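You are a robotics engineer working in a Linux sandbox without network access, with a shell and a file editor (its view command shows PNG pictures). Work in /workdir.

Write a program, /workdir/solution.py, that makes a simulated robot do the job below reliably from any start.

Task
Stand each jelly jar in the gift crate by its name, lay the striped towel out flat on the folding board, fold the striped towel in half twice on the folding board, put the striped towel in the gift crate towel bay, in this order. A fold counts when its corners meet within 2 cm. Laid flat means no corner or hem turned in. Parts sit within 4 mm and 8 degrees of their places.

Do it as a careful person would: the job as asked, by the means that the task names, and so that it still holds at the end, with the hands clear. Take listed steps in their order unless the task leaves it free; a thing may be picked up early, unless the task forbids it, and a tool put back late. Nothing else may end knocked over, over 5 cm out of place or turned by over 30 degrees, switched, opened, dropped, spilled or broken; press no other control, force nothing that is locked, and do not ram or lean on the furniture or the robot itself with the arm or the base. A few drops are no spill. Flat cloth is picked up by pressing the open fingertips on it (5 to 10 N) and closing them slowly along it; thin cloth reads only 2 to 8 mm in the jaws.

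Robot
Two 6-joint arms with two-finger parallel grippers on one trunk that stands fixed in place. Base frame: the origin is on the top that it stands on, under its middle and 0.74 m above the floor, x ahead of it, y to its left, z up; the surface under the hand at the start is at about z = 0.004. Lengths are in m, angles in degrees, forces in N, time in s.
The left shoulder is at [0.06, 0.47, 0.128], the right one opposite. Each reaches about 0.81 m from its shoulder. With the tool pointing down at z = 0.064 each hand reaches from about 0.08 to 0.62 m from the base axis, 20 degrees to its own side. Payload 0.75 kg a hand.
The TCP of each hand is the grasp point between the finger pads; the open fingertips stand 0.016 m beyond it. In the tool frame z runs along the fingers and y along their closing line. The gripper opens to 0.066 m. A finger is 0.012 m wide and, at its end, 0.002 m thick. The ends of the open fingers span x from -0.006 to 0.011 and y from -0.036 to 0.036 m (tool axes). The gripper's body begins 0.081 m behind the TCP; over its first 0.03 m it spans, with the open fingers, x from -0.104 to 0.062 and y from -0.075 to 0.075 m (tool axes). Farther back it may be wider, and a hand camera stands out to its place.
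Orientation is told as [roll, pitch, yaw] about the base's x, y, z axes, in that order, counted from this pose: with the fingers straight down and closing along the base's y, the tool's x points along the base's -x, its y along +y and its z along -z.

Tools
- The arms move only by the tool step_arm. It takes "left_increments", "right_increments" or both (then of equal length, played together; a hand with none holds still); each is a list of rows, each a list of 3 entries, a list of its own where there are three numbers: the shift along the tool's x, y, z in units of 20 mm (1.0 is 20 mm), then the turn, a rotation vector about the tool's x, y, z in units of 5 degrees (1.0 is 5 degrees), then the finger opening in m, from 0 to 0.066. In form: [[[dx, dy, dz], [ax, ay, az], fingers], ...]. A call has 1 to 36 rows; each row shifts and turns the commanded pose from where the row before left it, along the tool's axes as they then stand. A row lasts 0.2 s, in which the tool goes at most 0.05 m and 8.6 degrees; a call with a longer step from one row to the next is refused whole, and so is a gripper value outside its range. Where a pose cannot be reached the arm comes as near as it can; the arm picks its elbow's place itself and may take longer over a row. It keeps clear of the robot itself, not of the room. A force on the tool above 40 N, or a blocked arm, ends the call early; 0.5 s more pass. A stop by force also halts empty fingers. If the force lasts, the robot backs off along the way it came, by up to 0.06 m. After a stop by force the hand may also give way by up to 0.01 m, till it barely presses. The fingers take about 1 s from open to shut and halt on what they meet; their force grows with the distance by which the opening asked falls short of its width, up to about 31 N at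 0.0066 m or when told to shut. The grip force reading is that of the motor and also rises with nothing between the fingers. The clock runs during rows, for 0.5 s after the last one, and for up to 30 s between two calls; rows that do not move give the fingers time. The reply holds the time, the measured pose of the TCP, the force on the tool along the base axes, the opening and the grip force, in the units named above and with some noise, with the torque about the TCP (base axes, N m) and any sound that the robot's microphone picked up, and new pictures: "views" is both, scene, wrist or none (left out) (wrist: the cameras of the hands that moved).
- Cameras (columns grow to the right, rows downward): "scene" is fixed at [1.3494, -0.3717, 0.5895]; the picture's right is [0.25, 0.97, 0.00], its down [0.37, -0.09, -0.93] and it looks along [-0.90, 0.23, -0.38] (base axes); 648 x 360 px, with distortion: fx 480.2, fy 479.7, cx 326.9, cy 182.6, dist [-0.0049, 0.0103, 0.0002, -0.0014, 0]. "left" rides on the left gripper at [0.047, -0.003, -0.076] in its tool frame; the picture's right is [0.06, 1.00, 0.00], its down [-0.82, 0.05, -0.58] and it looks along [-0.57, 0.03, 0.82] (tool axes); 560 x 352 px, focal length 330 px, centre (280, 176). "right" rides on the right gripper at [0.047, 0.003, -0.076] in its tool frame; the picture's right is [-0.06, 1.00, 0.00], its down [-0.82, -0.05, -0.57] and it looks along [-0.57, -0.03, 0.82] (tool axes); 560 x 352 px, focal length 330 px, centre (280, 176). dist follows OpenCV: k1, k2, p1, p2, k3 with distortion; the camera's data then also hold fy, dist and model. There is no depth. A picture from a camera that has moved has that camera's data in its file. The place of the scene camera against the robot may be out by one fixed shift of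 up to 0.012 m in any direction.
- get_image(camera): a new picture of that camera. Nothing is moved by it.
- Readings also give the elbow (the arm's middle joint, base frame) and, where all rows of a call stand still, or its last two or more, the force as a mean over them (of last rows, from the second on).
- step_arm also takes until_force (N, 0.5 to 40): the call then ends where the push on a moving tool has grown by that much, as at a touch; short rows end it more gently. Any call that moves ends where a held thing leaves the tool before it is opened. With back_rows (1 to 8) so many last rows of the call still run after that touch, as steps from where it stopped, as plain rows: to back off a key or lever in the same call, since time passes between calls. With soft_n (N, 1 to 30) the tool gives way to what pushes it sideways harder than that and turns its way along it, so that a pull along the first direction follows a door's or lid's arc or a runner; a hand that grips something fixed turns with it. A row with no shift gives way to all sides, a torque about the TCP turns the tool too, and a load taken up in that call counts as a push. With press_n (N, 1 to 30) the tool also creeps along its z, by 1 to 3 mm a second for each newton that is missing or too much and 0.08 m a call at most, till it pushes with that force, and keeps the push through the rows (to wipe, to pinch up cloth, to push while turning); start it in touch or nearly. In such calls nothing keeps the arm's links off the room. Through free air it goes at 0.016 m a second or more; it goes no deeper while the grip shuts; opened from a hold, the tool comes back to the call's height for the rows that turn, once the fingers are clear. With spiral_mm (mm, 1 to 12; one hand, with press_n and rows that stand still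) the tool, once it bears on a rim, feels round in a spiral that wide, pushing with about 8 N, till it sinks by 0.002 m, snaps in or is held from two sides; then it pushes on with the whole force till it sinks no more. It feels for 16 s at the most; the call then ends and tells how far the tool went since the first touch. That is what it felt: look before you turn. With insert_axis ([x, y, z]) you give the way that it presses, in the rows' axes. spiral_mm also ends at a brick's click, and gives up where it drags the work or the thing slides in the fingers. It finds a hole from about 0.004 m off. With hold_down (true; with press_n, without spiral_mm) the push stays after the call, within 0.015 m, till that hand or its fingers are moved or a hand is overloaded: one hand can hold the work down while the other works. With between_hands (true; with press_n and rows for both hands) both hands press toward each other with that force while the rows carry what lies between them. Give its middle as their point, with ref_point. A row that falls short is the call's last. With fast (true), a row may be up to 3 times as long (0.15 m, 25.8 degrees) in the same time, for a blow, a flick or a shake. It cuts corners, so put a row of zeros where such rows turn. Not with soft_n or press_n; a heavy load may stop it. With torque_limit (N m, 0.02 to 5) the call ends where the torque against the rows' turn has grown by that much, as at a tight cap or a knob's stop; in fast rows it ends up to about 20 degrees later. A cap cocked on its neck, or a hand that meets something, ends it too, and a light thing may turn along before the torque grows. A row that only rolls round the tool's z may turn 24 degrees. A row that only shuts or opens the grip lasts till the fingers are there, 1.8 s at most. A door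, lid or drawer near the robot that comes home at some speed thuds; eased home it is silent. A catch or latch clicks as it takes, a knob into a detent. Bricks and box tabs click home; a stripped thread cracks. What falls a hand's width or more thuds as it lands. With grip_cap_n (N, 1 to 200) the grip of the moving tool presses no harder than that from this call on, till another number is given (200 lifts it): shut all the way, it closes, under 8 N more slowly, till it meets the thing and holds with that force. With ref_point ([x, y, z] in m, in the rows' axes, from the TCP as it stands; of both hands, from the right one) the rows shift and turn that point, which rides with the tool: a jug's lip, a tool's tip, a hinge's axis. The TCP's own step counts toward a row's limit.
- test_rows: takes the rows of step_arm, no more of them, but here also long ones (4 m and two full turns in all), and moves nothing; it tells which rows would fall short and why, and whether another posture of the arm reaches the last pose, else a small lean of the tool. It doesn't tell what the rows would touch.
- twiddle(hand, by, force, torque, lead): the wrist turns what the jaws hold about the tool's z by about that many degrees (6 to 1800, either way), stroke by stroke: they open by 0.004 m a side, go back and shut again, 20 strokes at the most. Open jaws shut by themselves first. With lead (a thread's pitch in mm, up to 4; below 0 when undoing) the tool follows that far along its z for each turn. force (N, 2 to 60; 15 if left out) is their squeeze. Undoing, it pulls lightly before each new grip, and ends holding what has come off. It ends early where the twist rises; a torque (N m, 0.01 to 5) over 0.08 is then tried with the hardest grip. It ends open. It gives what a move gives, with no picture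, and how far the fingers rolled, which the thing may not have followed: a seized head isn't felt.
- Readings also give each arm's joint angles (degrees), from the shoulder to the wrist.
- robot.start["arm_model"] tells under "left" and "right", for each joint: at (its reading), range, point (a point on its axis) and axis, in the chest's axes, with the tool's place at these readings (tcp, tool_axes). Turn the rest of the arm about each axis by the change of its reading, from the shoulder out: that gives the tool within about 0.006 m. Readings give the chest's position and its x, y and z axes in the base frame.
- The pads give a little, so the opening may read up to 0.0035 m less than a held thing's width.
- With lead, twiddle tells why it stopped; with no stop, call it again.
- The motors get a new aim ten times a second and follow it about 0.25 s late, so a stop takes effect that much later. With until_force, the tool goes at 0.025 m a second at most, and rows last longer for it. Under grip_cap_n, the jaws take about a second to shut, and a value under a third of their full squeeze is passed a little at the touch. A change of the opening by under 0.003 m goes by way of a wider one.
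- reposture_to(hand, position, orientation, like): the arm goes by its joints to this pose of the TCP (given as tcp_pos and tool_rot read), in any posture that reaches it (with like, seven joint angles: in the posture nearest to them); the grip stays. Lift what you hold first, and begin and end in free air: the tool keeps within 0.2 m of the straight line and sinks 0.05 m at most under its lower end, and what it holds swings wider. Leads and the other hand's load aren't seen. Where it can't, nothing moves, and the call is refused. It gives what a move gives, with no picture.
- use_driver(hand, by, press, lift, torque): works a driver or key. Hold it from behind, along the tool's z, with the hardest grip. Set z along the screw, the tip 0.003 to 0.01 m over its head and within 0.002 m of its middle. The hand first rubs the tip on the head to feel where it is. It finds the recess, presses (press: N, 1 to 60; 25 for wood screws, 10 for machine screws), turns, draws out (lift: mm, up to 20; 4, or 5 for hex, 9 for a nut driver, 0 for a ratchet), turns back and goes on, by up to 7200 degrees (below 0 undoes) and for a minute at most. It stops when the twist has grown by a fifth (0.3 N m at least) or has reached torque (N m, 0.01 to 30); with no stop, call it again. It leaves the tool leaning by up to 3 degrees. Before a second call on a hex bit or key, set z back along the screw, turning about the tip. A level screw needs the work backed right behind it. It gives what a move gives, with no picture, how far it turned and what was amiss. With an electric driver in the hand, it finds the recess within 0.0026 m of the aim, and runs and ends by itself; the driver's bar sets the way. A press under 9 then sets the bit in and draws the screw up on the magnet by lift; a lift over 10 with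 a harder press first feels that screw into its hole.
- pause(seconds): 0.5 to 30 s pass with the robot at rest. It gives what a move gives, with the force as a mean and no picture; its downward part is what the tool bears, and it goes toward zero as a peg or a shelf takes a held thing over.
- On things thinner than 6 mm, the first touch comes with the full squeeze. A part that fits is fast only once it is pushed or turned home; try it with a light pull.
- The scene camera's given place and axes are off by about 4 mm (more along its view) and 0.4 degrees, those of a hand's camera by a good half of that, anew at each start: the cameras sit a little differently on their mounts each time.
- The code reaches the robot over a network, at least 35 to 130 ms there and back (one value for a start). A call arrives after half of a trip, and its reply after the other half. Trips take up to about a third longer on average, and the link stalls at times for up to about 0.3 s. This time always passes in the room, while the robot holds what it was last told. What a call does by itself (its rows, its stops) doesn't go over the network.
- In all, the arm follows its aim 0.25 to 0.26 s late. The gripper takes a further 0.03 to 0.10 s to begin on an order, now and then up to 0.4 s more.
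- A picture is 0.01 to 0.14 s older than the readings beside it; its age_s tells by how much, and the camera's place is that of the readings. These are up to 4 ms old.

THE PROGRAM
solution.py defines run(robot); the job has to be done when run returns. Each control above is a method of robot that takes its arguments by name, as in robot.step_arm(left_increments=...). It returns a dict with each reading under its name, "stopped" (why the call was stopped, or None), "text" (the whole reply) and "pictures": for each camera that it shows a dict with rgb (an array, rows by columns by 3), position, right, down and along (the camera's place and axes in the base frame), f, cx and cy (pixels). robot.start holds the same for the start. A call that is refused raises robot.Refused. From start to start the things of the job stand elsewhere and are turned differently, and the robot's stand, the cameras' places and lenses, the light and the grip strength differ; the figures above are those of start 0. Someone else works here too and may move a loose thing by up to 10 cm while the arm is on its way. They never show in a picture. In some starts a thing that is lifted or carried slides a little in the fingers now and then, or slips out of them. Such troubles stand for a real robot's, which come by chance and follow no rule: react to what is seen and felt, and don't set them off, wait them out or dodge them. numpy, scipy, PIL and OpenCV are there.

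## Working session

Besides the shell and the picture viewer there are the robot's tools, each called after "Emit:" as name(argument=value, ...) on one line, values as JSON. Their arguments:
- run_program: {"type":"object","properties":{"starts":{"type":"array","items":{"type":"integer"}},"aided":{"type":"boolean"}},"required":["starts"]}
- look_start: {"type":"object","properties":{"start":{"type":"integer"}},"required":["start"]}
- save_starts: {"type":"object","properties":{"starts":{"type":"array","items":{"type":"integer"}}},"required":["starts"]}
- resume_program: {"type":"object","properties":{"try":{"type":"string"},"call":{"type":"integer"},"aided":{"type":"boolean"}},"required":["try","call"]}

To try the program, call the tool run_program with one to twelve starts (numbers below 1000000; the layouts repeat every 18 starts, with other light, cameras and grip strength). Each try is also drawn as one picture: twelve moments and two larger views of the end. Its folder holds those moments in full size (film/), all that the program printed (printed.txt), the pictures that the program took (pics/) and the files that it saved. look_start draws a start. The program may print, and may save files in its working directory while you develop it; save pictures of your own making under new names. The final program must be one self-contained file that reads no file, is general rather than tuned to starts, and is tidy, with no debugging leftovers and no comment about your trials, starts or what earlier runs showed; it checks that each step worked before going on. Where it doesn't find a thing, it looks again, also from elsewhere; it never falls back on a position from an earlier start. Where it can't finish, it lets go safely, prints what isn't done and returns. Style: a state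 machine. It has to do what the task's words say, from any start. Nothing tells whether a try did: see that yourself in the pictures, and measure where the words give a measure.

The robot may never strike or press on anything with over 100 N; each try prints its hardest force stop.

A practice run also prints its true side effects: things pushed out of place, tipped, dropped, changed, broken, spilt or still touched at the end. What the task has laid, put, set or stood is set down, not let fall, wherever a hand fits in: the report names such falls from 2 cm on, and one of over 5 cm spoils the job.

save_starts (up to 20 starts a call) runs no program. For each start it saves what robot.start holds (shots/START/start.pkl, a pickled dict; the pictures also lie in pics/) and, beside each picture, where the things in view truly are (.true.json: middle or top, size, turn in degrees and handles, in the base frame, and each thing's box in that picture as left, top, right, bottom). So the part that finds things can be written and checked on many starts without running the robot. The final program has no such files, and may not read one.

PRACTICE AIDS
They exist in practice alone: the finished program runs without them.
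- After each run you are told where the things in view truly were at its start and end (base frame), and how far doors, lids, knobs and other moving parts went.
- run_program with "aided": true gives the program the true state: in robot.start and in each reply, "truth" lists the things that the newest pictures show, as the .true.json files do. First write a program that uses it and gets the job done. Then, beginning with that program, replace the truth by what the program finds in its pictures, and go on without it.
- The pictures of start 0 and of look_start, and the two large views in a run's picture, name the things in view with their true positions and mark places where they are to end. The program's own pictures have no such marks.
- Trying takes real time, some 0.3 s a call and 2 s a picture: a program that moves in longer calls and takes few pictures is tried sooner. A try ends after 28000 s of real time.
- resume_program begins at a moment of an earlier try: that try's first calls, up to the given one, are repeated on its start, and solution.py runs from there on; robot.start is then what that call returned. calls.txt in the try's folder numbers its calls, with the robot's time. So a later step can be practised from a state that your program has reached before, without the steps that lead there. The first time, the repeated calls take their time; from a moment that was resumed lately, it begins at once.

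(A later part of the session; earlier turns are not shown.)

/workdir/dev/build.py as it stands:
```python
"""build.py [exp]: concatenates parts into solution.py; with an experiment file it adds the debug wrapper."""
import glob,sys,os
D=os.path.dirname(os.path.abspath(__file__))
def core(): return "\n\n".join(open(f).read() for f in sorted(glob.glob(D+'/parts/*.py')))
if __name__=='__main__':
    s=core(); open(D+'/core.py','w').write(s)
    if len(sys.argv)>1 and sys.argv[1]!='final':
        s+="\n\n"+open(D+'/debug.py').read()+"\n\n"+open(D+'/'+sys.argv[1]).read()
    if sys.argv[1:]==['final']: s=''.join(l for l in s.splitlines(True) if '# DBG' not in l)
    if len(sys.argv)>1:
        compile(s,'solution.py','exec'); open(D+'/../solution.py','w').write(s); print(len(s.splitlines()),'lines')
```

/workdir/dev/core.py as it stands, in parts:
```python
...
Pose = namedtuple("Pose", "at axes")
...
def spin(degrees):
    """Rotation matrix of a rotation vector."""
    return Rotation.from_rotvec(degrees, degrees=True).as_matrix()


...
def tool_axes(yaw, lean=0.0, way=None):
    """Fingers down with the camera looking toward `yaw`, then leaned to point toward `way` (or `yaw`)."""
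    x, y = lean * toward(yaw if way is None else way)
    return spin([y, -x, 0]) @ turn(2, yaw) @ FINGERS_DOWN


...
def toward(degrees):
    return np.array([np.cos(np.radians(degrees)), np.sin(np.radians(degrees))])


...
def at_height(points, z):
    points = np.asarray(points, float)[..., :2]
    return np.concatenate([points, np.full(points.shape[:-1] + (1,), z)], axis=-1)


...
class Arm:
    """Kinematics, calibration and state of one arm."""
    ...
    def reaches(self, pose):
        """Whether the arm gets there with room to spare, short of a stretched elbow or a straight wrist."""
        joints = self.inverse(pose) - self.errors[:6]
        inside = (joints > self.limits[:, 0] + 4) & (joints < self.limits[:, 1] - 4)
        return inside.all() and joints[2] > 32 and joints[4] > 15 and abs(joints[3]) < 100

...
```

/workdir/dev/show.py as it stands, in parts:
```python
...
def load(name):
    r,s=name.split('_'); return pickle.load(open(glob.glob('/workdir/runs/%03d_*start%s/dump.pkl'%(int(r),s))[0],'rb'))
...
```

```bash
cd /workdir; ls runs/ | tail -20; d=$(ls -d runs/031*); echo $d; cut -c1-260 $d/dbg.txt | head -120; cat dev/show.py
```

```text
022_start11
022_start12
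022_start15
022_start17
022_start2
022_start3
022_start5
022_start6
022_start7
022_start8
022_start9
023_start11
024_start11
025_start11
026_start11
027_start11
028_start11
029_start11
030_start11
031_start11
runs/031_start11
fold1(s),fold2(s),stow(s)
#1 t261 PIC0 scene see<fold1<<module> [[0.166, 0.039, 0.005], [0.422, 0.041, 0.005], [0.431, -0.314, 0.009], [0.18, -0.31, 0.005]] 0.99 0.014
SEE start t261 [166,39,5] [422,41,5] [431,-314,9] [180,-310,5] | top 14 open 0.99 spread 441 w []
HEM left Hem(at=array([0.423, 0.001]), way=np.float64(181.45225797498318), yaw=np.float64(271.4522579749832), aside=np.float64(8.0))
HEM right Hem(at=array([ 0.43 , -0.274]), way=np.float64(181.45225797498318), yaw=np.float64(91.45225797498318), aside=np.float64(0.0))
#2 t267 plough<fold1<<module>  L24 [0.4097, 0.012, 0.0767] [-8.9, -3.6, -89.4] F[-11.5, 13.8, -2.9] w0.066 R24 [0.4174, -0.2594, 0.0862] [8.5, 0.0, 93.9] F[-9.3, -3.7, -0.8] w0.066 
#3 t268 close_in<plough<fold1  L2 [0.409, 0.0118, 0.0371] [-9.1, -3.6, -90.0] F[3.5, -4.2, -1.0] w0.066 R2 [0.422, -0.2578, 0.0551] [7.7, -0.2, 94.4] F[1.4, 1.4, 3.6] w0.066 
#4 t269 close_in<plough<fold1  L1 [0.41, 0.0068, 0.0361] [-8.6, -5.2, -91.0] F[4.6, -4.6, 1.1] w0.066 R1 [0.4194, -0.2651, 0.0382] [7.9, 0.4, 94.3] F[1.5, 1.9, 3.4] w0.066 
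#5 t270 close_in<plough<fold1  L1 [0.409, 0.008, 0.0219] [-8.7, -5.1, -91.0] F[16.4, -15.5, 2.9] w0.066 R1 [0.4201, -0.2667, 0.0289] [7.9, 0.4, 94.0] F[1.1, 2.2, 3.0] w0.066 
#6 t271 plough<fold1<<module> {'press_n': 5} L4 [0.4091, 0.0081, 0.0217] [-8.4, -5.4, -90.8] F[12.3, -10.9, 8.5] w0.0653 R4 [0.4198, -0.2676, 0.024] [8.1, 0.6, 94.2] F[3.2, 2.6, 13.2] w0.0649 
TOUCH left d -12.6 z 5.3 [ 12.3 -10.9   8.5] 0.0653
TOUCH right d -11.1 z 2.5 [ 3.2  2.6 13.2] 0.0649
#7 t273 plough<fold1<<module> {'press_n': 5} L7 [0.3945, 0.0111, 0.0215] [-7.3, -6.7, -90.4] F[10.0, -5.3, 4.8] w0.066 R7 [0.3991, -0.2719, 0.0239] [6.7, 0.1, 94.1] F[13.1, 4.8, 4.3] w0.066 
PUSHED left d 1.1 z 5.5 [10.  -5.3  4.8] 0.066
PUSHED right d 8.6 z 2.8 [13.1  4.8  4.3] 0.066
#8 t273 PIC1 left see<plough<fold1 [[0.166, 0.039, 0.005], [0.421, 0.041, 0.005], [0.43, -0.313, 0.012], [0.18, -0.31, 0.005]] 0.99 0.014
SEE  pushed None t273 [166,39,5] [421,41,5] [430,-313,12] [180,-310,5] | top 14 open 0.99 spread 440 w []
#9 t273 PIC2 right see<plough<fold1 [[0.166, 0.039, 0.005], [0.421, 0.041, 0.005], [0.43, -0.313, 0.012], [0.18, -0.31, 0.005]] 0.99 0.014
SEE  pushed None t273 [166,39,5] [421,41,5] [430,-313,12] [180,-310,5] | top 14 open 0.99 spread 440 w []
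#10 t276 plough<fold1<<module> {'press_n': 5} L10 [0.3882, 0.0066, 0.0166] [-9.5, -4.2, -91.8] F[-10.8, 19.8, 9.1] w0.0105 R10 [0.4031, -0.2705, 0.0182] [9.3, 1.0, 94.3] F[-7.8, -5.7, 9.3] w0.0085 
SHUT left d 35.7 z 5.5 [-10.8  19.8   9.1] 0.0105
SHUT right d 33.5 z 2.9 [-7.8 -5.7  9.3] 0.0085
#11 t278 turn_over<fold1<<module>  L9 [0.2857, -0.0021, 0.0823] [14.5, -4.2, -96.3] F[6.2, -14.7, -0.9] w0.0105 R9 [0.3065, -0.2527, 0.0972] [-14.6, -0.9, 95.2] F[6.8, 6.4, -0.2] w0.0082 
#12 t278 PIC3 scene see<turn_over<fold1 [[0.165, 0.035, 0.005], [0.296, 0.028, 0.069], [0.329, -0.289, 0.083], [0.195, -0.315, 0.005]] 0.57 0.097
SEE top t278 [165,35,5] [296,28,69] [329,-289,83] [195,-315,5] | top 97 open 0.57 spread 371 w [10.5, 8.2]
#13 t280 turn_over<fold1<<module>  L9 [0.1923, -0.0067, 0.0357] [23.7, -5.4, -97.7] F[1.7, -2.7, 3.6] w0.0105 R9 [0.2072, -0.2516, 0.0395] [-21.7, -2.7, 96.4] F[1.0, 1.2, 4.4] w0.0082 
#14 t281 settle<turn_over<fold1  L1 [0.1964, -0.0002, 0.0298] [23.7, -4.6, -97.4] F[1.2, -10.7, -1.3] w0.0105 R1 [0.2066, -0.2534, 0.0379] [-21.5, -2.4, 96.2] F[0.5, 3.4, -0.4] w0.0082 
#15 t282 settle<turn_over<fold1  L1 [0.2014, 0.0014, 0.0355] [24.0, -4.7, -97.0] F[-0.5, -6.7, -4.3] w0.0105 R1 [0.2065, -0.2555, 0.038] [-21.5, -1.8, 96.2] F[2.6, 6.2, -2.2] w0.0082 
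#16 t282 PIC4 left see<turn_over<fold1 [[0.159, 0.035, 0.005], [0.214, 0.034, 0.022], [0.236, -0.298, 0.028], [0.194, -0.314, 0.005]] 0.49 0.047
SEE down [203, 3, 18] t282 [159,35,5] [214,34,22] [236,-298,28] [194,-314,5] | top 47 open 0.49 spread 351 w [10.5, 8.2]
#17 t282 PIC5 right see<turn_over<fold1 [[0.159, 0.035, 0.005], [0.214, 0.034, 0.022], [0.236, -0.298, 0.028], [0.194, -0.314, 0.005]] 0.49 0.047
SEE down [214, -270, 20] t282 [159,35,5] [214,34,22] [236,-298,28] [194,-314,5] | top 47 open 0.49 spread 351 w [10.5, 8.2]
#18 t283 turn_over<fold1<<module>  L3 [0.2019, 0.0009, 0.0372] [24.2, -5.0, -96.9] F[2.2, -11.6, -2.9] w0.0177 R3 [0.204, -0.2559, 0.0378] [-21.8, -1.8, 96.0] F[3.6, 6.0, -1.9] w0.018 
#19 t285 turn_over<fold1<<module>  L4 [0.1829, 0.0047, 0.0531] [24.3, -4.2, -96.7] F[0.3, 1.2, -5.8] w0.0177 R4 [0.1839, -0.2599, 0.056] [-21.6, -1.3, 96.2] F[2.9, 2.5, -4.1] w0.018 
#20 t285 PIC6 right see<turn_over<fold1 [[0.159, 0.035, 0.005], [0.183, 0.026, 0.035], [0.179, -0.309, 0.009], [0.194, -0.314, 0.005]] 0.51 0.035
SEE opened t285 [159,35,5] [183,26,35] [179,-309,9] [194,-314,5] | top 35 open 0.51 spread 351 w [17.7, 18.0]
#21 t287 turn_over<fold1<<module>  L7 [0.1585, 0.0033, 0.0932] [24.8, -4.7, -95.6] F[0.2, 2.0, -5.9] w0.0177 R7 [0.1584, -0.2634, 0.093] [-21.9, -1.3, 95.5] F[-0.3, -0.4, -5.9] w0.018 
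#22 t290 travel<park<fold1  L13 [0.3011, 0.4131, 0.2638] [2.8, 1.5, -32.7] F[-6.6, 0.3, -6.8] w0.0656 
#23 t296 travel<view<overview  R27 [0.2738, -0.1377, 0.3122] [4.6, 34.5, -86.5] F[-6.4, -5.0, -7.3] w0.0656 
#24 t296 PIC7 right view<overview<fold1 [[0.159, 0.035, 0.005], [0.158, 0.031, 0.011], [0.179, -0.309, 0.009], [0.194, -0.314, 0.005]] 0.51 0.021
#25 t296 PIC8 scene see<fold1<<module> [[0.159, 0.035, 0.005], [0.158, 0.031, 0.011], [0.179, -0.309, 0.009], [0.194, -0.314, 0.005]] 0.51 0.021
SEE FOLD1 t296 [159,35,5] [158,31,11] [179,-309,9] [194,-314,5] | top 21 open 0.51 spread 351 w []
HEM right Hem(at=array([ 0.2365, -0.3096]), way=np.float64(94.64662740702579), yaw=np.float64(4.64662740702579), aside=np.float64(0.0))
#26 t299 plough<fold2<<module>  R13 [0.2399, -0.2977, 0.0918] [23.3, -4.1, 6.8] F[1.4, 2.5, 3.9] w0.0656 
#27 t300 close_in<plough<fold2  R2 [0.2398, -0.2984, 0.0571] [23.1, -3.9, 7.3] F[1.0, 1.7, 5.3] w0.0656 
#28 t301 close_in<plough<fold2  R1 [0.2417, -0.2981, 0.0425] [23.4, -4.0, 6.8] F[1.8, 0.9, 4.7] w0.0656 
#29 t302 close_in<plough<fold2  R1 [0.2419, -0.2988, 0.0347] [23.1, -3.8, 6.7] F[1.3, 0.9, 4.1] w0.0656 
#30 t303 plough<fold2<<module> {'press_n': 5} R4 [0.242, -0.2987, 0.0307] [23.3, -3.8, 6.8] F[-1.1, -2.6, 8.3] w0.0656 
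TOUCH right d -11.8 z 4.2 [-1.1 -2.6  8.3] 0.0656
#31 t305 plough<fold2<<module> {'press_n': 5} R7 [0.2337, -0.272, 0.0311] [23.0, -2.7, 6.6] F[-6.1, -11.3, 5.5] w0.066 
PUSHED right d 13.6 z 4.2 [ -6.1 -11.3   5.5] 0.066
#32 t305 PIC9 right see<plough<fold2 [[0.159, 0.035, 0.005], [0.158, 0.031, 0.011], [0.179, -0.307, 0.01], [0.196, -0.312, 0.008]] 0.51 0.021
SEE  pushed None t305 [159,35,5] [158,31,11] [179,-307,10] [196,-312,8] | top 21 open 0.51 spread 349 w []
#33 t308 plough<fold2<<module> {'press_n': 5} R10 [0.2425, -0.2793, 0.0204] [23.8, -5.0, 7.6] F[-0.3, 2.4, 5.8] w0.0031 
SHUT right d 35.5 z 6.9 [-0.3  2.4  5.8] 0.0031
#34 t309 fold2<<module><run  R5 [0.2445, -0.3105, 0.0289] [23.4, -4.3, 7.6] F[5.8, 5.6, -2.5] w0.0027 
#35 t309 PIC10 scene see<fold2<<module> [[0.162, 0.024, 0.005], [0.161, 0.019, 0.01], [0.194, -0.327, 0.021], [0.208, -0.326, 0.02]] 0.5 0.036
SEE pulled t309 [162,24,5] [161,19,10] [194,-327,21] [208,-326,20] | top 36 open 0.50 spread 353 w [2.7]
#36 t312 turn_over<fold2<<module>  R12 [0.2288, -0.145, 0.1306] [-3.8, -2.7, 7.0] F[-2.7, -8.7, -2.8] w0.0027 
#37 t312 PIC11 scene see<turn_over<fold2 [[0.163, 0.021, 0.005], [0.162, 0.017, 0.011], [0.173, -0.146, 0.127], [0.2, -0.183, 0.129]] 0.33 0.132
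SEE top t312 [163,21,5] [162,17,11] [173,-146,127] [200,-183,129] | top 132 open 0.33 spread 242 w [2.7]
#38 t316 turn_over<fold2<<module>  R14 [0.2136, -0.0049, 0.0314] [-13.8, -2.6, 7.2] F[-3.9, -13.1, 2.7] w0.0024 
#39 t317 settle<turn_over<fold2  R1 [0.214, 0.0003, 0.0344] [-12.9, -3.0, 7.3] F[-3.5, -15.3, -0.1] w0.0024 
#40 t317 settle<turn_over<fold2  R1 [0.2116, 0.0038, 0.0382] [-12.6, -3.0, 7.5] F[-3.5, -15.9, 0.0] w0.0024 
#41 t317 PIC12 right see<turn_over<fold2 [[0.163, 0.025, 0.005], [0.163, 0.02, 0.01], [0.161, 0.004, 0.032], [0.177, -0.026, 0.043]] 0.27 0.043
SEE down [215, -13, 23] t317 [163,25,5] [163,20,10] [161,4,32] [177,-26,43] | top 43 open 0.27 spread 65 w [2.4]
#42 t319 turn_over<fold2<<module>  R3 [0.2104, 0.0085, 0.0386] [-12.6, -3.1, 7.6] F[-3.8, -15.1, -0.6] w0.0184 
#43 t320 turn_over<fold2<<module>  R4 [0.209, 0.029, 0.0584] [-12.3, -3.3, 7.3] F[-3.8, -19.4, -1.7] w0.0184 
#44 t320 PIC13 right see<turn_over<fold2 [[0.163, 0.025, 0.005], [0.162, 0.02, 0.01], [0.16, 0.013, 0.017], [0.171, 0.004, 0.022]] 0.27 0.023
SEE opened t320 [163,25,5] [162,20,10] [160,13,17] [171,4,22] | top 23 open 0.27 spread 28 w [18.4]
#45 t322 turn_over<fold2<<module>  R7 [0.2058, 0.0548, 0.0985] [-12.4, -3.5, 6.5] F[-3.8, -16.9, -3.1] w0.0184 
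#46 t326 travel<view<overview  R15 [0.2229, -0.0355, 0.1877] [4.4, 36.5, -85.4] F[4.7, 10.9, 2.0] w0.066 
#47 t326 PIC14 right view<overview<fold2 [[0.163, 0.025, 0.005], [0.162, 0.02, 0.01], [0.16, 0.013, 0.017], [0.171, 0.004, 0.022]] 0.27 0.023
#48 t326 PIC15 scene see<fold2<<module> [[0.163, 0.025, 0.005], [0.162, 0.02, 0.01], [0.16, 0.013, 0.017], [0.171, 0.004, 0.022]] 0.27 0.023
SEE FOLD2 t326 [163,25,5] [162,20,10] [160,13,17] [171,4,22] | top 23 open 0.27 spread 28 w []
#49 t330 travel<park<stow  R19 [0.3066, -0.3942, 0.2574] [-1.5, -2.1, 31.9] F[-2.2, 0.8, -5.8] w0.066 
HEM left Hem(at=array([0.2133, 0.0262]), way=np.float64(-85.35337259297422), yaw=np.float64(4.646627407025775), aside=np.float64(0.0))
#50 t333 plough<stow<<module>  L12 [0.2178, 0.0207, 0.0907] [-18.1, -4.5, -0.7] F[-3.2, 9.8, -0.5] w0.0656 
#51 t334 close_in<plough<stow  L2 [0.2193, 0.0132, 0.0621] [-19.1, -4.5, -0.3] F[0.2, -2.0, 4.1] w0.0656 
#52 t335 close_in<plough<stow  L1 [0.2178, 0.0149, 0.0389] [-18.5, -4.2, -0.8] F[0.9, -1.0, 3.7] w0.0656 
#53 t336 close_in<plough<stow  L1 [0.2141, 0.0136, 0.0308] [-18.0, -4.1, -1.3] F[1.1, -0.5, 2.9] w0.0656 
#54 t337 plough<stow<<module> {'press_n': 5} L4 [0.2141, 0.0138, 0.0274] [-17.9, -3.8, -1.2] F[-1.9, 7.4, 12.4] w0.066 
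TOUCH left d -12.0 z 4.4 [-1.9  7.4 12.4] 0.066
#55 t339 plough<stow<<module> {'press_n': 5} L7 [0.2176, -0.0114, 0.0271] [-17.6, -3.9, -1.0] F[-4.5, 15.1, 4.7] w0.066 
PUSHED left d 13.2 z 4.3 [-4.5 15.1  4.7] 0.066
#56 t339 PIC16 left see<plough<stow [[0.164, 0.018, 0.005], [0.164, 0.013, 0.01], [0.16, 0.006, 0.016], [0.171, -0.002, 0.022]] 0.26 0.024
SEE  pushed None t339 [164,18,5] [164,13,10] [160,6,16] [171,-2,22] | top 24 open 0.26 spread 27 w []
#57 t342 plough<stow<<module> {'press_n': 5} L10 [0.2147, -0.0091, 0.0215] [-20.4, -4.7, -1.0] F[2.7, -3.6, 8.7] w0.0061 
SHUT left d 39.5 z 8.8 [ 2.7 -3.6  8.7] 0.0061
#58 t344 stow<<module><run  L13 [0.2277, -0.0699, 0.1309] [2.4, -3.2, 2.3] F[0.2, 2.0, -0.4] w0.0037  left hand out of reach, approached as far as the arm can: row 9 (row 9: the arm is stretched; short by 0.016 m and 2.0 degrees)
#59 t344 PIC17 scene see<stow<<module> [[0.177, -0.071, 0.14], [0.176, -0.079, 0.14], [0.17, -0.082, 0.14], [0.189, -0.1, 0.14]] 0.14 0.143
SEE lifted t344 [177,-71,140] [176,-79,140] [170,-82,140] [189,-100,140] | top 143 open 0.14 spread 31 w [3.7]
#60 t348 stow<<module><run  L16 [0.2845, 0.2061, 0.0928] [3.1, 2.4, -94.8] F[0.7, -2.4, 4.2] w0.0037 
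#61 t349 settle<stow<<module>  L3 [0.2765, 0.2104, 0.1684] [1.4, 4.7, -94.3] F[0.7, 0.8, -6.2] w0.0037 
#62 t349 PIC18 scene see<stow<<module> [[0.28, 0.258, 0.155], [0.276, 0.26, 0.155], [0.275, 0.266, 0.156], [0.245, 0.246, 0.162]] 0.14 0.164
SEE over t349 [280,258,155] [276,260,155] [275,266,156] [245,246,162] | top 164 open 0.14 spread 38 w [3.7]
#63 t353 stow<<module><run  L14 [0.3921, 0.2031, 0.0332] [1.5, 3.6, -96.2] F[-9.3, 4.1, 10.4] w0.0041 
#64 t354 settle<stow<<module>  L1 [0.3975, 0.2022, 0.0326] [1.8, 3.0, -95.8] F[-9.1, 5.2, 12.9] w0.0044 
#65 t354 PIC19 left see<stow<<module> [[0.411, 0.248, 0.015], [0.406, 0.25, 0.024], [0.402, 0.256, 0.029], [0.392, 0.244, 0.038]] 0.26 0.038
SEE in t354 [411,248,15] [406,250,24] [402,256,29] [392,244,38] | top 38 open 0.26 spread 30 w [4.4]
#66 t356 stow<<module><run  L7 [0.4155, 0.2072, 0.0256] [1.4, 3.4, -95.3] F[-9.8, 6.1, 3.0] w0.0551 
#67 t357 stow<<module><run  L5 [0.4171, 0.2102, 0.0935] [0.2, 4.6, -94.5] F[-3.2, 1.0, -5.2] w0.0551 
#68 t359 travel<view<overview  L7 [0.3531, 0.1986, 0.2135] [1.3, 38.2, -91.5] F[-7.7, 13.2, -3.7] w0.066 
#69 t359 PIC20 left view<overview<stow [[0.401, 0.256, 0.007], [0.4, 0.258, 0.009], [0.4, 0.263, 0.012], [0.395, 0.253, 0.027]] 0.26 0.027
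#70 t359 PIC21 left see<stow<<module> [[0.401, 0.256, 0.007], [0.4, 0.258, 0.009], [0.4, 0.263, 0.012], [0.395, 0.253, 0.027]] 0.26 0.027
SEE STOWED t359 [401,256,7] [400,258,9] [400,263,12] [395,253,27] | top 27 open 0.26 spread 21 w []
real time 282
"""show.py run_start [pics a-b or list] [cols] [scale] [cam]"""
import sys,glob,pickle,cv2,numpy as np
from mont import montage
def load(name):
    r,s=name.split('_'); return pickle.load(open(glob.glob('/workdir/runs/%03d_*start%s/dump.pkl'%(int(r),s))[0],'rb'))
def rgb(v): return cv2.imdecode(v['png'],1)
if __name__=='__main__':
    ims=[];lab=[]
    for name in sys.argv[1].split(','):
        V=load(name)['views']; idx=[]
        for p in (sys.argv[2] if len(sys.argv)>2 else '7:').split(','):
            if ':' in p: a,b=p.split(':'); idx+=list(range(len(V)))[slice(int(a) if a else None,int(b) if b else None)]
            elif p.lstrip('-').isdigit(): idx+=[int(p)%len(V)] if int(p)<len(V) else []
            else: idx+=[i for i,v in enumerate(V) if p in v['where']]
        for i in idx:
            if len(sys.argv)>5 and V[i]['cam'] not in sys.argv[5]: continue
            ims.append(rgb(V[i])[...,::-1]); lab.append('%s p%d t%.0f %s %s'%(name,i,V[i]['t'],V[i]['cam'][0],V[i]['where'].split('<')[0]))
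    montage(ims,int(sys.argv[3]) if len(sys.argv)>3 else 4,labels=lab,scale=float(sys.argv[4]) if len(sys.argv)>4 else 0.55)
```

```bash
cd /workdir/dev; cat k1.py | head -30; grep -h '^OPEN' ../runs/022_*/dbg.txt | cut -c1-170 | tail -40; for d in ../runs/022_*; do echo $d $(grep -h '^board' $d/dbg.txt | cut -c1-90); done
```

```text
from core import *
import pickle
np.set_printoptions(precision=0,suppress=True,linewidth=200)
start=pickle.load(open('/workdir/shots/11/start.pkl','rb'))
L,R=Arm('left',start),Arm('right',start); print(R.limits.T)
for arm,tip,ways in((R,(0.27,-0.366,0.02),(90,)),(R,(0.135,-0.30,0.02),(0,45,70)),(L,(0.135,0.02,0.02),(-45,-70,-90)),(L,(0.09,-0.02,0.02),(-70,-90))):
  for way in ways:
    for hand in(1,-1):
        p=Pose(np.array(tip),tool_axes(way+90*hand,58,way)); print(arm.name,tip,way,hand,arm.inverse(p),arm.reaches(p))
OPEN Frame(centre=array([ 0.2966, -0.1421]), yaw=np.float32(1.2567673)) [0.2501 0.354 ] [0.01  0.006 0.003 0.004] dent 0.009 -1.0 True 0-1 [-256, -2, 0] 3-2 [-251, 4, -4]
OPEN Frame(centre=array([ 0.4117, -0.0388]), yaw=np.float32(13.90593)) [0.2324 0.3471] [0.008 0.06  0.053 0.01 ] dent 0.046 1.0 True 0-1 [-224, 34, 0] 3-2 [-100, -64, 0] 
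OPEN Frame(centre=array([ 0.2492, -0.0372]), yaw=np.float32(0.07247162)) [0.211 0.349] [0.002 0.008 0.03  0.004] dent 0.016 1.0 True 0-1 [-177, 47, -5] 3-2 [-157, -3, 0] 
OPEN Frame(centre=array([ 0.2389, -0.0728]), yaw=np.float32(-5.424217)) [0.2267 0.3478] [0.002 0.01  0.036 0.007] dent 0.029 1.0 True 0-1 [-199, 61, 2] 3-2 [-195, 45, -2]
OPEN Frame(centre=array([ 0.3654, -0.0387]), yaw=np.float32(1.4774551)) [0.2514 0.3525] [0.007 0.008 0.042 0.004] dent 0.028 1.0 True 0-1 [-215, 55, 0] 3-2 [-249, 7, 4] 0
OPEN Frame(centre=array([ 0.2512, -0.033 ]), yaw=np.float32(1.8055191)) [0.2258 0.3495] [0.007 0.007 0.026 0.018] dent 0.019 1.0 True 0-1 [-179, 36, 4] 3-2 [-195, 8, 2] 0
OPEN Frame(centre=array([ 0.3633, -0.0342]), yaw=np.float32(2.674141)) [0.253  0.3508] [0.004 0.006 0.02  0.005] dent 0.017 1.0 True 0-1 [-233, 29, 0] 3-2 [-250, -1, 4] 0
OPEN Frame(centre=array([ 0.308 , -0.0313]), yaw=np.float32(-0.21608734)) [0.2516 0.3549] [0.002 0.002 0.019 0.006] dent 0.017 1.0 True 0-1 [-251, 31, 1] 3-2 [-252, 6, 0]
OPEN Frame(centre=array([ 0.3782, -0.0327]), yaw=np.float32(0.60028076)) [0.2539 0.3526] [0.002 0.007 0.005 0.004] dent 0.007 1.0 True 0-1 [-252, 5, 4] 3-2 [-252, 4, 4] 0
OPEN Frame(centre=array([ 0.3113, -0.0329]), yaw=np.float32(0.08938599)) [0.2528 0.355 ] [0.001 0.002 0.006 0.006] dent 0.007 1.0 True 0-1 [-256, 12, 1] 3-2 [-252, 3, 0] 
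OPEN Frame(centre=array([ 0.3899, -0.1429]), yaw=np.float32(1.3673477)) [0.2465 0.3442] [0.013 0.012 0.03  0.011] dent 0.023 1.0 True 0-1 [236, 18, -4] 3-2 [248, -27, -3]
OPEN Frame(centre=array([ 0.3129, -0.1301]), yaw=np.float32(-0.81425476)) [0.2512 0.353 ] [0.003 0.008 0.003 0.002] dent 0.007 1.0 True 0-1 [250, 4, 0] 3-2 [254, -3, 4] 0
OPEN Frame(centre=array([ 0.2236, -0.1959]), yaw=np.float32(2.8208847)) [0.2128 0.3454] [0.02  0.013 0.026 0.005] dent 0.025 -1.0 True 0-1 [-167, 31, 0] 3-2 [-181, 32, -3
OPEN Frame(centre=array([ 0.3657, -0.1485]), yaw=np.float32(1.2383499)) [0.2236 0.3534] [0.014 0.002 0.005 0.002] dent 0.010 -1.0 True 0-1 [-206, 20, -1] 3-2 [-181, 6, 10
OPEN Frame(centre=array([ 0.2425, -0.174 ]), yaw=np.float32(-2.9387512)) [0.2466 0.3533] [0.018 0.003 0.004 0.005] dent 0.011 -1.0 True 0-1 [-250, 24, -4] 3-2 [-236, 27, 
OPEN Frame(centre=array([ 0.3002, -0.1811]), yaw=np.float32(1.2820587)) [0.2505 0.3544] [0.012 0.002 0.002 0.004] dent 0.011 -1.0 True 0-1 [-254, -1, 0] 3-2 [-241, 13, 10
OPEN Frame(centre=array([ 0.2302, -0.1739]), yaw=np.float32(0.37368774)) [0.2472 0.3543] [0.012 0.002 0.003 0.004] dent 0.009 -1.0 True 0-1 [-244, 6, -4] 3-2 [-249, 12, 5
OPEN Frame(centre=array([ 0.3575, -0.1792]), yaw=np.float32(0.6152344)) [0.2232 0.3527] [0.005 0.003 0.01  0.005] dent 0.009 1.0 True 0-1 [-192, 25, -2] 3-2 [-214, 7, 9] 
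OPEN Frame(centre=array([ 0.3182, -0.1739]), yaw=np.float32(-1.6042175)) [0.2498 0.3546] [0.003 0.001 0.026 0.004] dent 0.020 1.0 True 0-1 [-212, 36, 0] 3-2 [-247, 13, 1]
OPEN Frame(centre=array([ 0.3886, -0.1773]), yaw=np.float32(-3.167244)) [0.2488 0.3548] [0.002 0.003 0.029 0.002] dent 0.022 1.0 True 0-1 [-206, 44, 3] 3-2 [-251, 18, 9] 
OPEN Frame(centre=array([ 0.2342, -0.2114]), yaw=np.float32(-2.4235458)) [0.2404 0.3452] [0.008 0.013 0.011 0.009] dent 0.017 -1.0 True 0-1 [-237, 16, -7] 3-2 [-209, 32, 
OPEN Frame(centre=array([ 0.295 , -0.1923]), yaw=np.float32(1.5651169)) [0.2512 0.3549] [0.007 0.006 0.002 0.003] dent 0.005 -1.0 True 0-1 [-255, -2, -10] 3-2 [-253, -1, 
OPEN Frame(centre=array([ 0.3869, -0.1494]), yaw=np.float32(0.35632324)) [0.2421 0.343 ] [0.001 0.017 0.028 0.027] dent 0.043 1.0 True 0-1 [-195, 22, 1] 3-2 [-248, -18, 7
OPEN Frame(centre=array([ 0.3101, -0.1311]), yaw=np.float32(0.4355011)) [0.2512 0.3525] [0.001 0.001 0.002 0.003] dent 0.004 1.0 True 0-1 [-250, 1, -13] 3-2 [-255, -4, 1]
OPEN Frame(centre=array([ 0.3888, -0.1919]), yaw=np.float32(-0.48544312)) [0.2363 0.3453] [0.004 0.014 0.022 0.012] dent 0.019 1.0 True 0-1 [205, 15, -1] 3-2 [238, -21, -
OPEN Frame(centre=array([ 0.3157, -0.1813]), yaw=np.float32(-0.69709015)) [0.2497 0.3516] [0.003 0.007 0.004 0.002] dent 0.005 1.0 True 0-1 [252, 5, 3] 3-2 [249, -1, -6] 
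OPEN Frame(centre=array([ 0.2277, -0.2055]), yaw=np.float32(-2.5978928)) [0.2498 0.3506] [0.026 0.008 0.009 0.006] dent 0.026 -1.0 True 0-1 [-241, 23, 0] 3-2 [-218, 49, 0
OPEN Frame(centre=array([ 0.2177, -0.1951]), yaw=np.float32(-4.0522842)) [0.2493 0.3547] [0.031 0.001 0.011 0.006] dent 0.019 -1.0 True 0-1 [-249, 36, 0] 3-2 [-235, 40, 0
OPEN Frame(centre=array([ 0.2567, -0.1856]), yaw=np.float32(1.8055115)) [0.2491 0.3558] [0.02  0.005 0.006 0.006] dent 0.013 -1.0 True 0-1 [-254, 4, 2] 3-2 [-245, 11, 7] 
OPEN Frame(centre=array([ 0.2353, -0.1799]), yaw=np.float32(-2.7342682)) [0.2489 0.3545] [0.009 0.004 0.009 0.006] dent 0.008 1.0 True 0-1 [-252, 29, -2] 3-2 [-246, 27, 1
OPEN Frame(centre=array([ 0.257 , -0.1838]), yaw=np.float32(0.96377563)) [0.2493 0.3557] [0.012 0.005 0.006 0.005] dent 0.010 -1.0 True 0-1 [-255, 8, -1] 3-2 [-246, 15, 1
OPEN Frame(centre=array([ 0.3716, -0.1499]), yaw=np.float32(1.473526)) [0.2254 0.3349] [0.009 0.004 0.01  0.038] dent 0.031 -1.0 True 0-1 [203, 10, -2] 3-2 [156, 30, 0] 0
OPEN Frame(centre=array([ 0.2385, -0.1254]), yaw=np.float32(2.6067505)) [0.2218 0.3495] [0.005 0.002 0.006 0.032] dent 0.027 -1.0 True 0-1 [193, 4, 0] 3-2 [186, 33, 4] 0-
OPEN Frame(centre=array([ 0.2922, -0.1372]), yaw=np.float32(1.4250183)) [0.2448 0.3536] [0.022 0.001 0.    0.011] dent 0.022 -1.0 True 0-1 [207, 0, 0] 3-2 [248, 17, 2] 0-
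OPEN Frame(centre=array([ 0.2223, -0.1519]), yaw=np.float32(-6.1539154)) [0.2464 0.3513] [0.023 0.001 0.002 0.006] dent 0.025 -1.0 True 0-1 [208, -32, 4] 3-2 [250, -27, 5
OPEN Frame(centre=array([ 0.3001, -0.1391]), yaw=np.float32(1.3947754)) [0.2492 0.3541] [0.008 0.003 0.004 0.003] dent 0.007 -1.0 True 0-1 [245, -2, -1] 3-2 [255, 4, 2] 0
OPEN Frame(centre=array([ 0.2226, -0.1558]), yaw=np.float32(-3.721901)) [0.2373 0.3479] [0.03  0.007 0.006 0.014] dent 0.026 -1.0 True 0-1 [231, -49, 5] 3-2 [246, -7, -10
OPEN Frame(centre=array([ 0.2931, -0.136 ]), yaw=np.float32(1.8987198)) [0.2496 0.3537] [0.007 0.004 0.004 0.009] dent 0.007 -1.0 True 0-1 [249, -1, -6] 3-2 [254, 4, -5] 
OPEN Frame(centre=array([ 0.2428, -0.1558]), yaw=np.float32(-2.718979)) [0.2447 0.3457] [0.019 0.007 0.012 0.012] dent 0.015 -1.0 True 0-1 [247, -33, 5] 3-2 [246, -1, 2] 
OPEN Frame(centre=array([ 0.3064, -0.1396]), yaw=np.float32(0.87609863)) [0.2521 0.3544] [0.005 0.002 0.002 0.004] dent 0.005 -1.0 True 0-1 [255, -1, 2] 3-2 [254, 3, 1] 0
../runs/022_start0 board Frame(centre=array([ 0.3056, -0.0984]), yaw=np.float64(-0.6392243468946535)) [142, 9
../runs/022_start11 board Frame(centre=array([ 0.3053, -0.1488]), yaw=np.float64(-0.3888566206409224)) [131, 1
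../runs/022_start12 board Frame(centre=array([ 0.3151, -0.0445]), yaw=np.float64(0.4118021165437442)) [160, 13
../runs/022_start15 board Frame(centre=array([ 0.3157, -0.1473]), yaw=np.float64(-0.12766300512408268)) [160,
../runs/022_start17 board Frame(centre=array([ 0.3058, -0.1904]), yaw=np.float64(-0.13869570925679034)) [137,
../runs/022_start2 board Frame(centre=array([ 0.3026, -0.1985]), yaw=np.float64(-0.4535196587173292)) [160, 1
../runs/022_start3 board Frame(centre=array([ 0.311 , -0.1463]), yaw=np.float64(-0.14185586222136032)) [146,
../runs/022_start5 board Frame(centre=array([ 0.3138, -0.1982]), yaw=np.float64(-0.31521153596807194)) [136,
../runs/022_start6 board Frame(centre=array([ 0.2583, -0.1946]), yaw=np.float64(0.19888396982760165)) [127, 9
../runs/022_start7 board Frame(centre=array([ 0.3063, -0.1486]), yaw=np.float64(0.04336412518020055)) [139, 1
../runs/022_start8 board Frame(centre=array([ 0.303 , -0.1464]), yaw=np.float64(-0.32377121083772914)) [144,
../runs/022_start9 board Frame(centre=array([ 0.3127, -0.1455]), yaw=np.float64(-0.6157165774939272)) [143, 1
```

```bash
cd /workdir/dev; python show.py 31_11 '1,2,4,5,7,9,12,14,16,19,20,11' 4 0.7
```

```text
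(no output)
```

View /workdir/tmp/m.png

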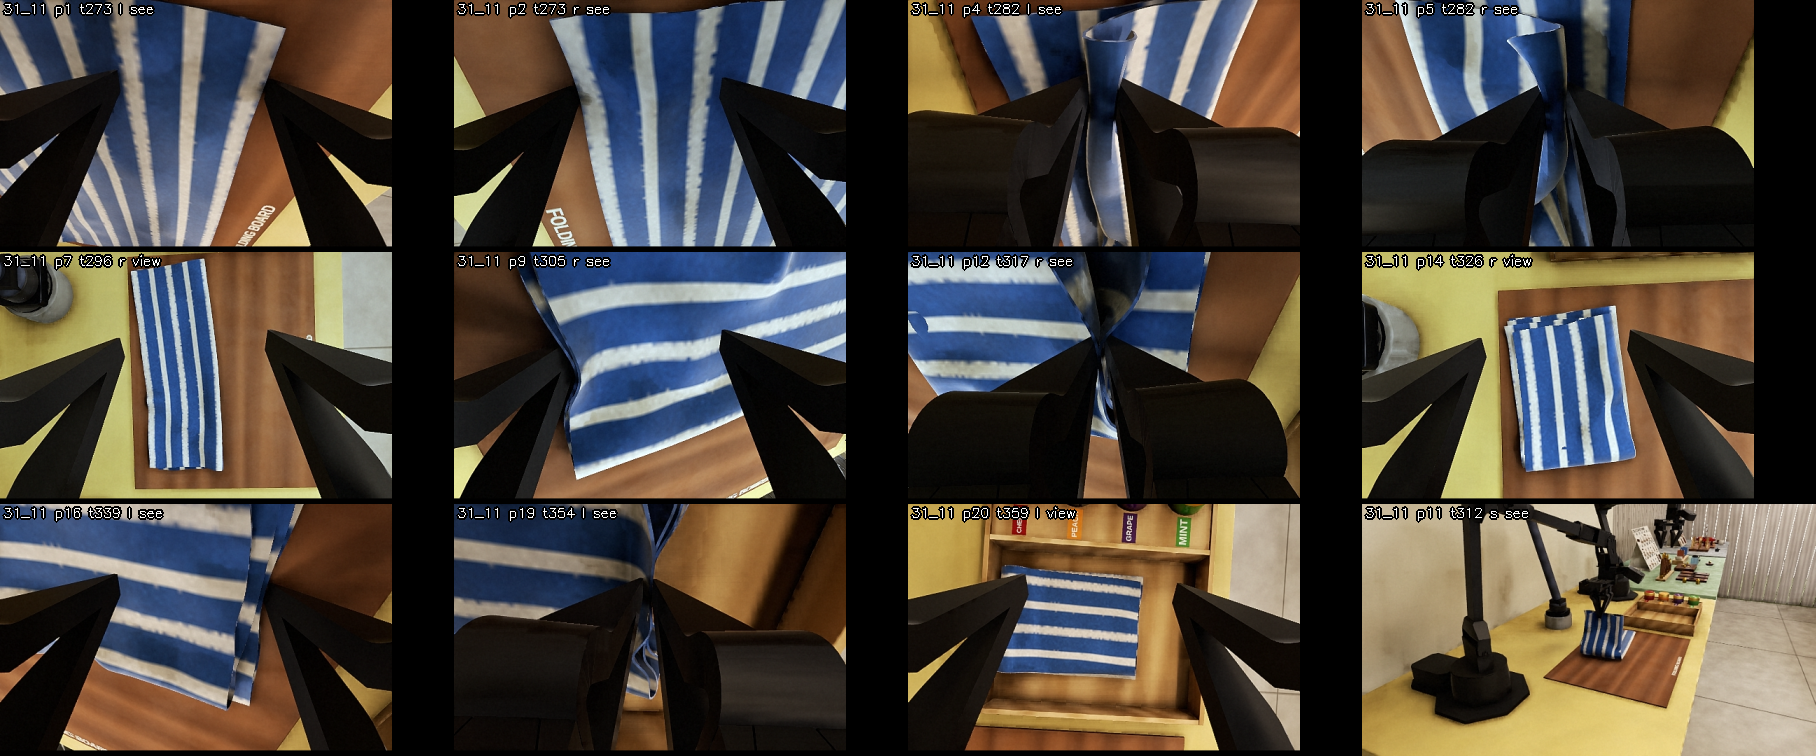

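```bash
cd /workdir/dev; cp -r parts parts_old3; cat > k2.py <<'E'
from core import *
import pickle
start=pickle.load(open('/workdir/shots/11/start.pkl','rb'))
L,R=Arm('left',start),Arm('right',start)
def axes(way,yaw,aside,lean):
    x,y=lean*toward(way); return spin([y,-x,0])@tool_axes(yaw,aside)
def need(arm,at,way,yaw,lean,z=0.004):
    for aside in sorted(np.arange(-50,51,2.),key=abs):
        if arm.reaches(Pose(at_height(at,z),axes(way,yaw,aside,lean))): return aside
for cy in(-0.195,-0.18,-0.135):
  for cx in(0.262,0.28,0.29,0.30,0.31):
    print(cy,cx,[[need(L,np.array([cx+0.127+0.012-0.032,cy+0.177-ins]),180,-90,l,z) for l,z in((0,0.004),(12,0.004),(22,0.004),(12,0.06))] for ins in(0.04,0.03)])
for y in(0.0,0.02,0.04,0.06,0.08,0.1):
    print(y,[[need(R,np.array([0.22,y-0.027]),90,yaw,l,0.022) for l in(-15,-8,0)] for yaw in(0,180)])
E
python build.py; python k2.py
```

```text
-0.195 0.262 [[np.float64(8.0), np.float64(16.0), np.float64(22.0), np.float64(18.0)], [np.float64(6.0), np.float64(12.0), np.float64(20.0), np.float64(16.0)]]
-0.195 0.28 [[np.float64(12.0), np.float64(20.0), np.float64(26.0), np.float64(22.0)], [np.float64(8.0), np.float64(16.0), np.float64(24.0), np.float64(20.0)]]
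-0.195 0.29 [[np.float64(12.0), np.float64(22.0), np.float64(28.0), np.float64(24.0)], [np.float64(10.0), np.float64(18.0), np.float64(26.0), np.float64(22.0)]]
-0.195 0.3 [[np.float64(14.0), np.float64(24.0), np.float64(30.0), np.float64(26.0)], [np.float64(12.0), np.float64(20.0), np.float64(28.0), np.float64(24.0)]]
-0.195 0.31 [[np.float64(16.0), np.float64(26.0), np.float64(32.0), np.float64(28.0)], [np.float64(14.0), np.float64(22.0), np.float64(30.0), np.float64(26.0)]]
-0.18 0.262 [[np.float64(4.0), np.float64(12.0), np.float64(18.0), np.float64(16.0)], [np.float64(2.0), np.float64(10.0), np.float64(16.0), np.float64(12.0)]]
-0.18 0.28 [[np.float64(8.0), np.float64(16.0), np.float64(22.0), np.float64(18.0)], [np.float64(4.0), np.float64(12.0), np.float64(20.0), np.float64(16.0)]]
-0.18 0.29 [[np.float64(8.0), np.float64(18.0), np.float64(24.0), np.float64(20.0)], [np.float64(6.0), np.float64(14.0), np.float64(22.0), np.float64(18.0)]]
-0.18 0.3 [[np.float64(10.0), np.float64(20.0), np.float64(26.0), np.float64(22.0)], [np.float64(8.0), np.float64(16.0), np.float64(24.0), np.float64(20.0)]]
-0.18 0.31 [[np.float64(12.0), np.float64(22.0), np.float64(30.0), np.float64(24.0)], [np.float64(10.0), np.float64(20.0), np.float64(26.0), np.float64(22.0)]]
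-0.135 0.262 [[np.float64(0.0), np.float64(0.0), np.float64(8.0), np.float64(4.0)], [np.float64(0.0), np.float64(0.0), np.float64(4.0), np.float64(2.0)]]
-0.135 0.28 [[np.float64(0.0), np.float64(4.0), np.float64(12.0), np.float64(8.0)], [np.float64(0.0), np.float64(2.0), np.float64(8.0), np.float64(4.0)]]
-0.135 0.29 [[np.float64(0.0), np.float64(6.0), np.float64(14.0), np.float64(10.0)], [np.float64(0.0), np.float64(4.0), np.float64(12.0), np.float64(8.0)]]
-0.135 0.3 [[np.float64(0.0), np.float64(8.0), np.float64(16.0), np.float64(12.0)], [np.float64(0.0), np.float64(6.0), np.float64(14.0), np.float64(10.0)]]
-0.135 0.31 [[np.float64(0.0), np.float64(10.0), np.float64(18.0), np.float64(14.0)], [np.float64(0.0), np.float64(8.0), np.float64(16.0), np.float64(12.0)]]
0.0 [[np.float64(0.0), np.float64(0.0), np.float64(0.0)], [np.float64(0.0), np.float64(0.0), np.float64(0.0)]]
0.02 [[np.float64(0.0), np.float64(0.0), np.float64(0.0)], [np.float64(0.0), np.float64(0.0), np.float64(0.0)]]
0.04 [[np.float64(0.0), np.float64(0.0), np.float64(0.0)], [np.float64(0.0), np.float64(0.0), np.float64(0.0)]]
0.06 [[np.float64(0.0), np.float64(0.0), np.float64(0.0)], [np.float64(0.0), np.float64(0.0), np.float64(0.0)]]
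0.08 [[np.float64(14.0), np.float64(0.0), np.float64(0.0)], [np.float64(-14.0), np.float64(0.0), np.float64(0.0)]]
0.1 [[np.float64(34.0), np.float64(10.0), np.float64(0.0)], [np.float64(-34.0), np.float64(-10.0), np.float64(0.0)]]
```

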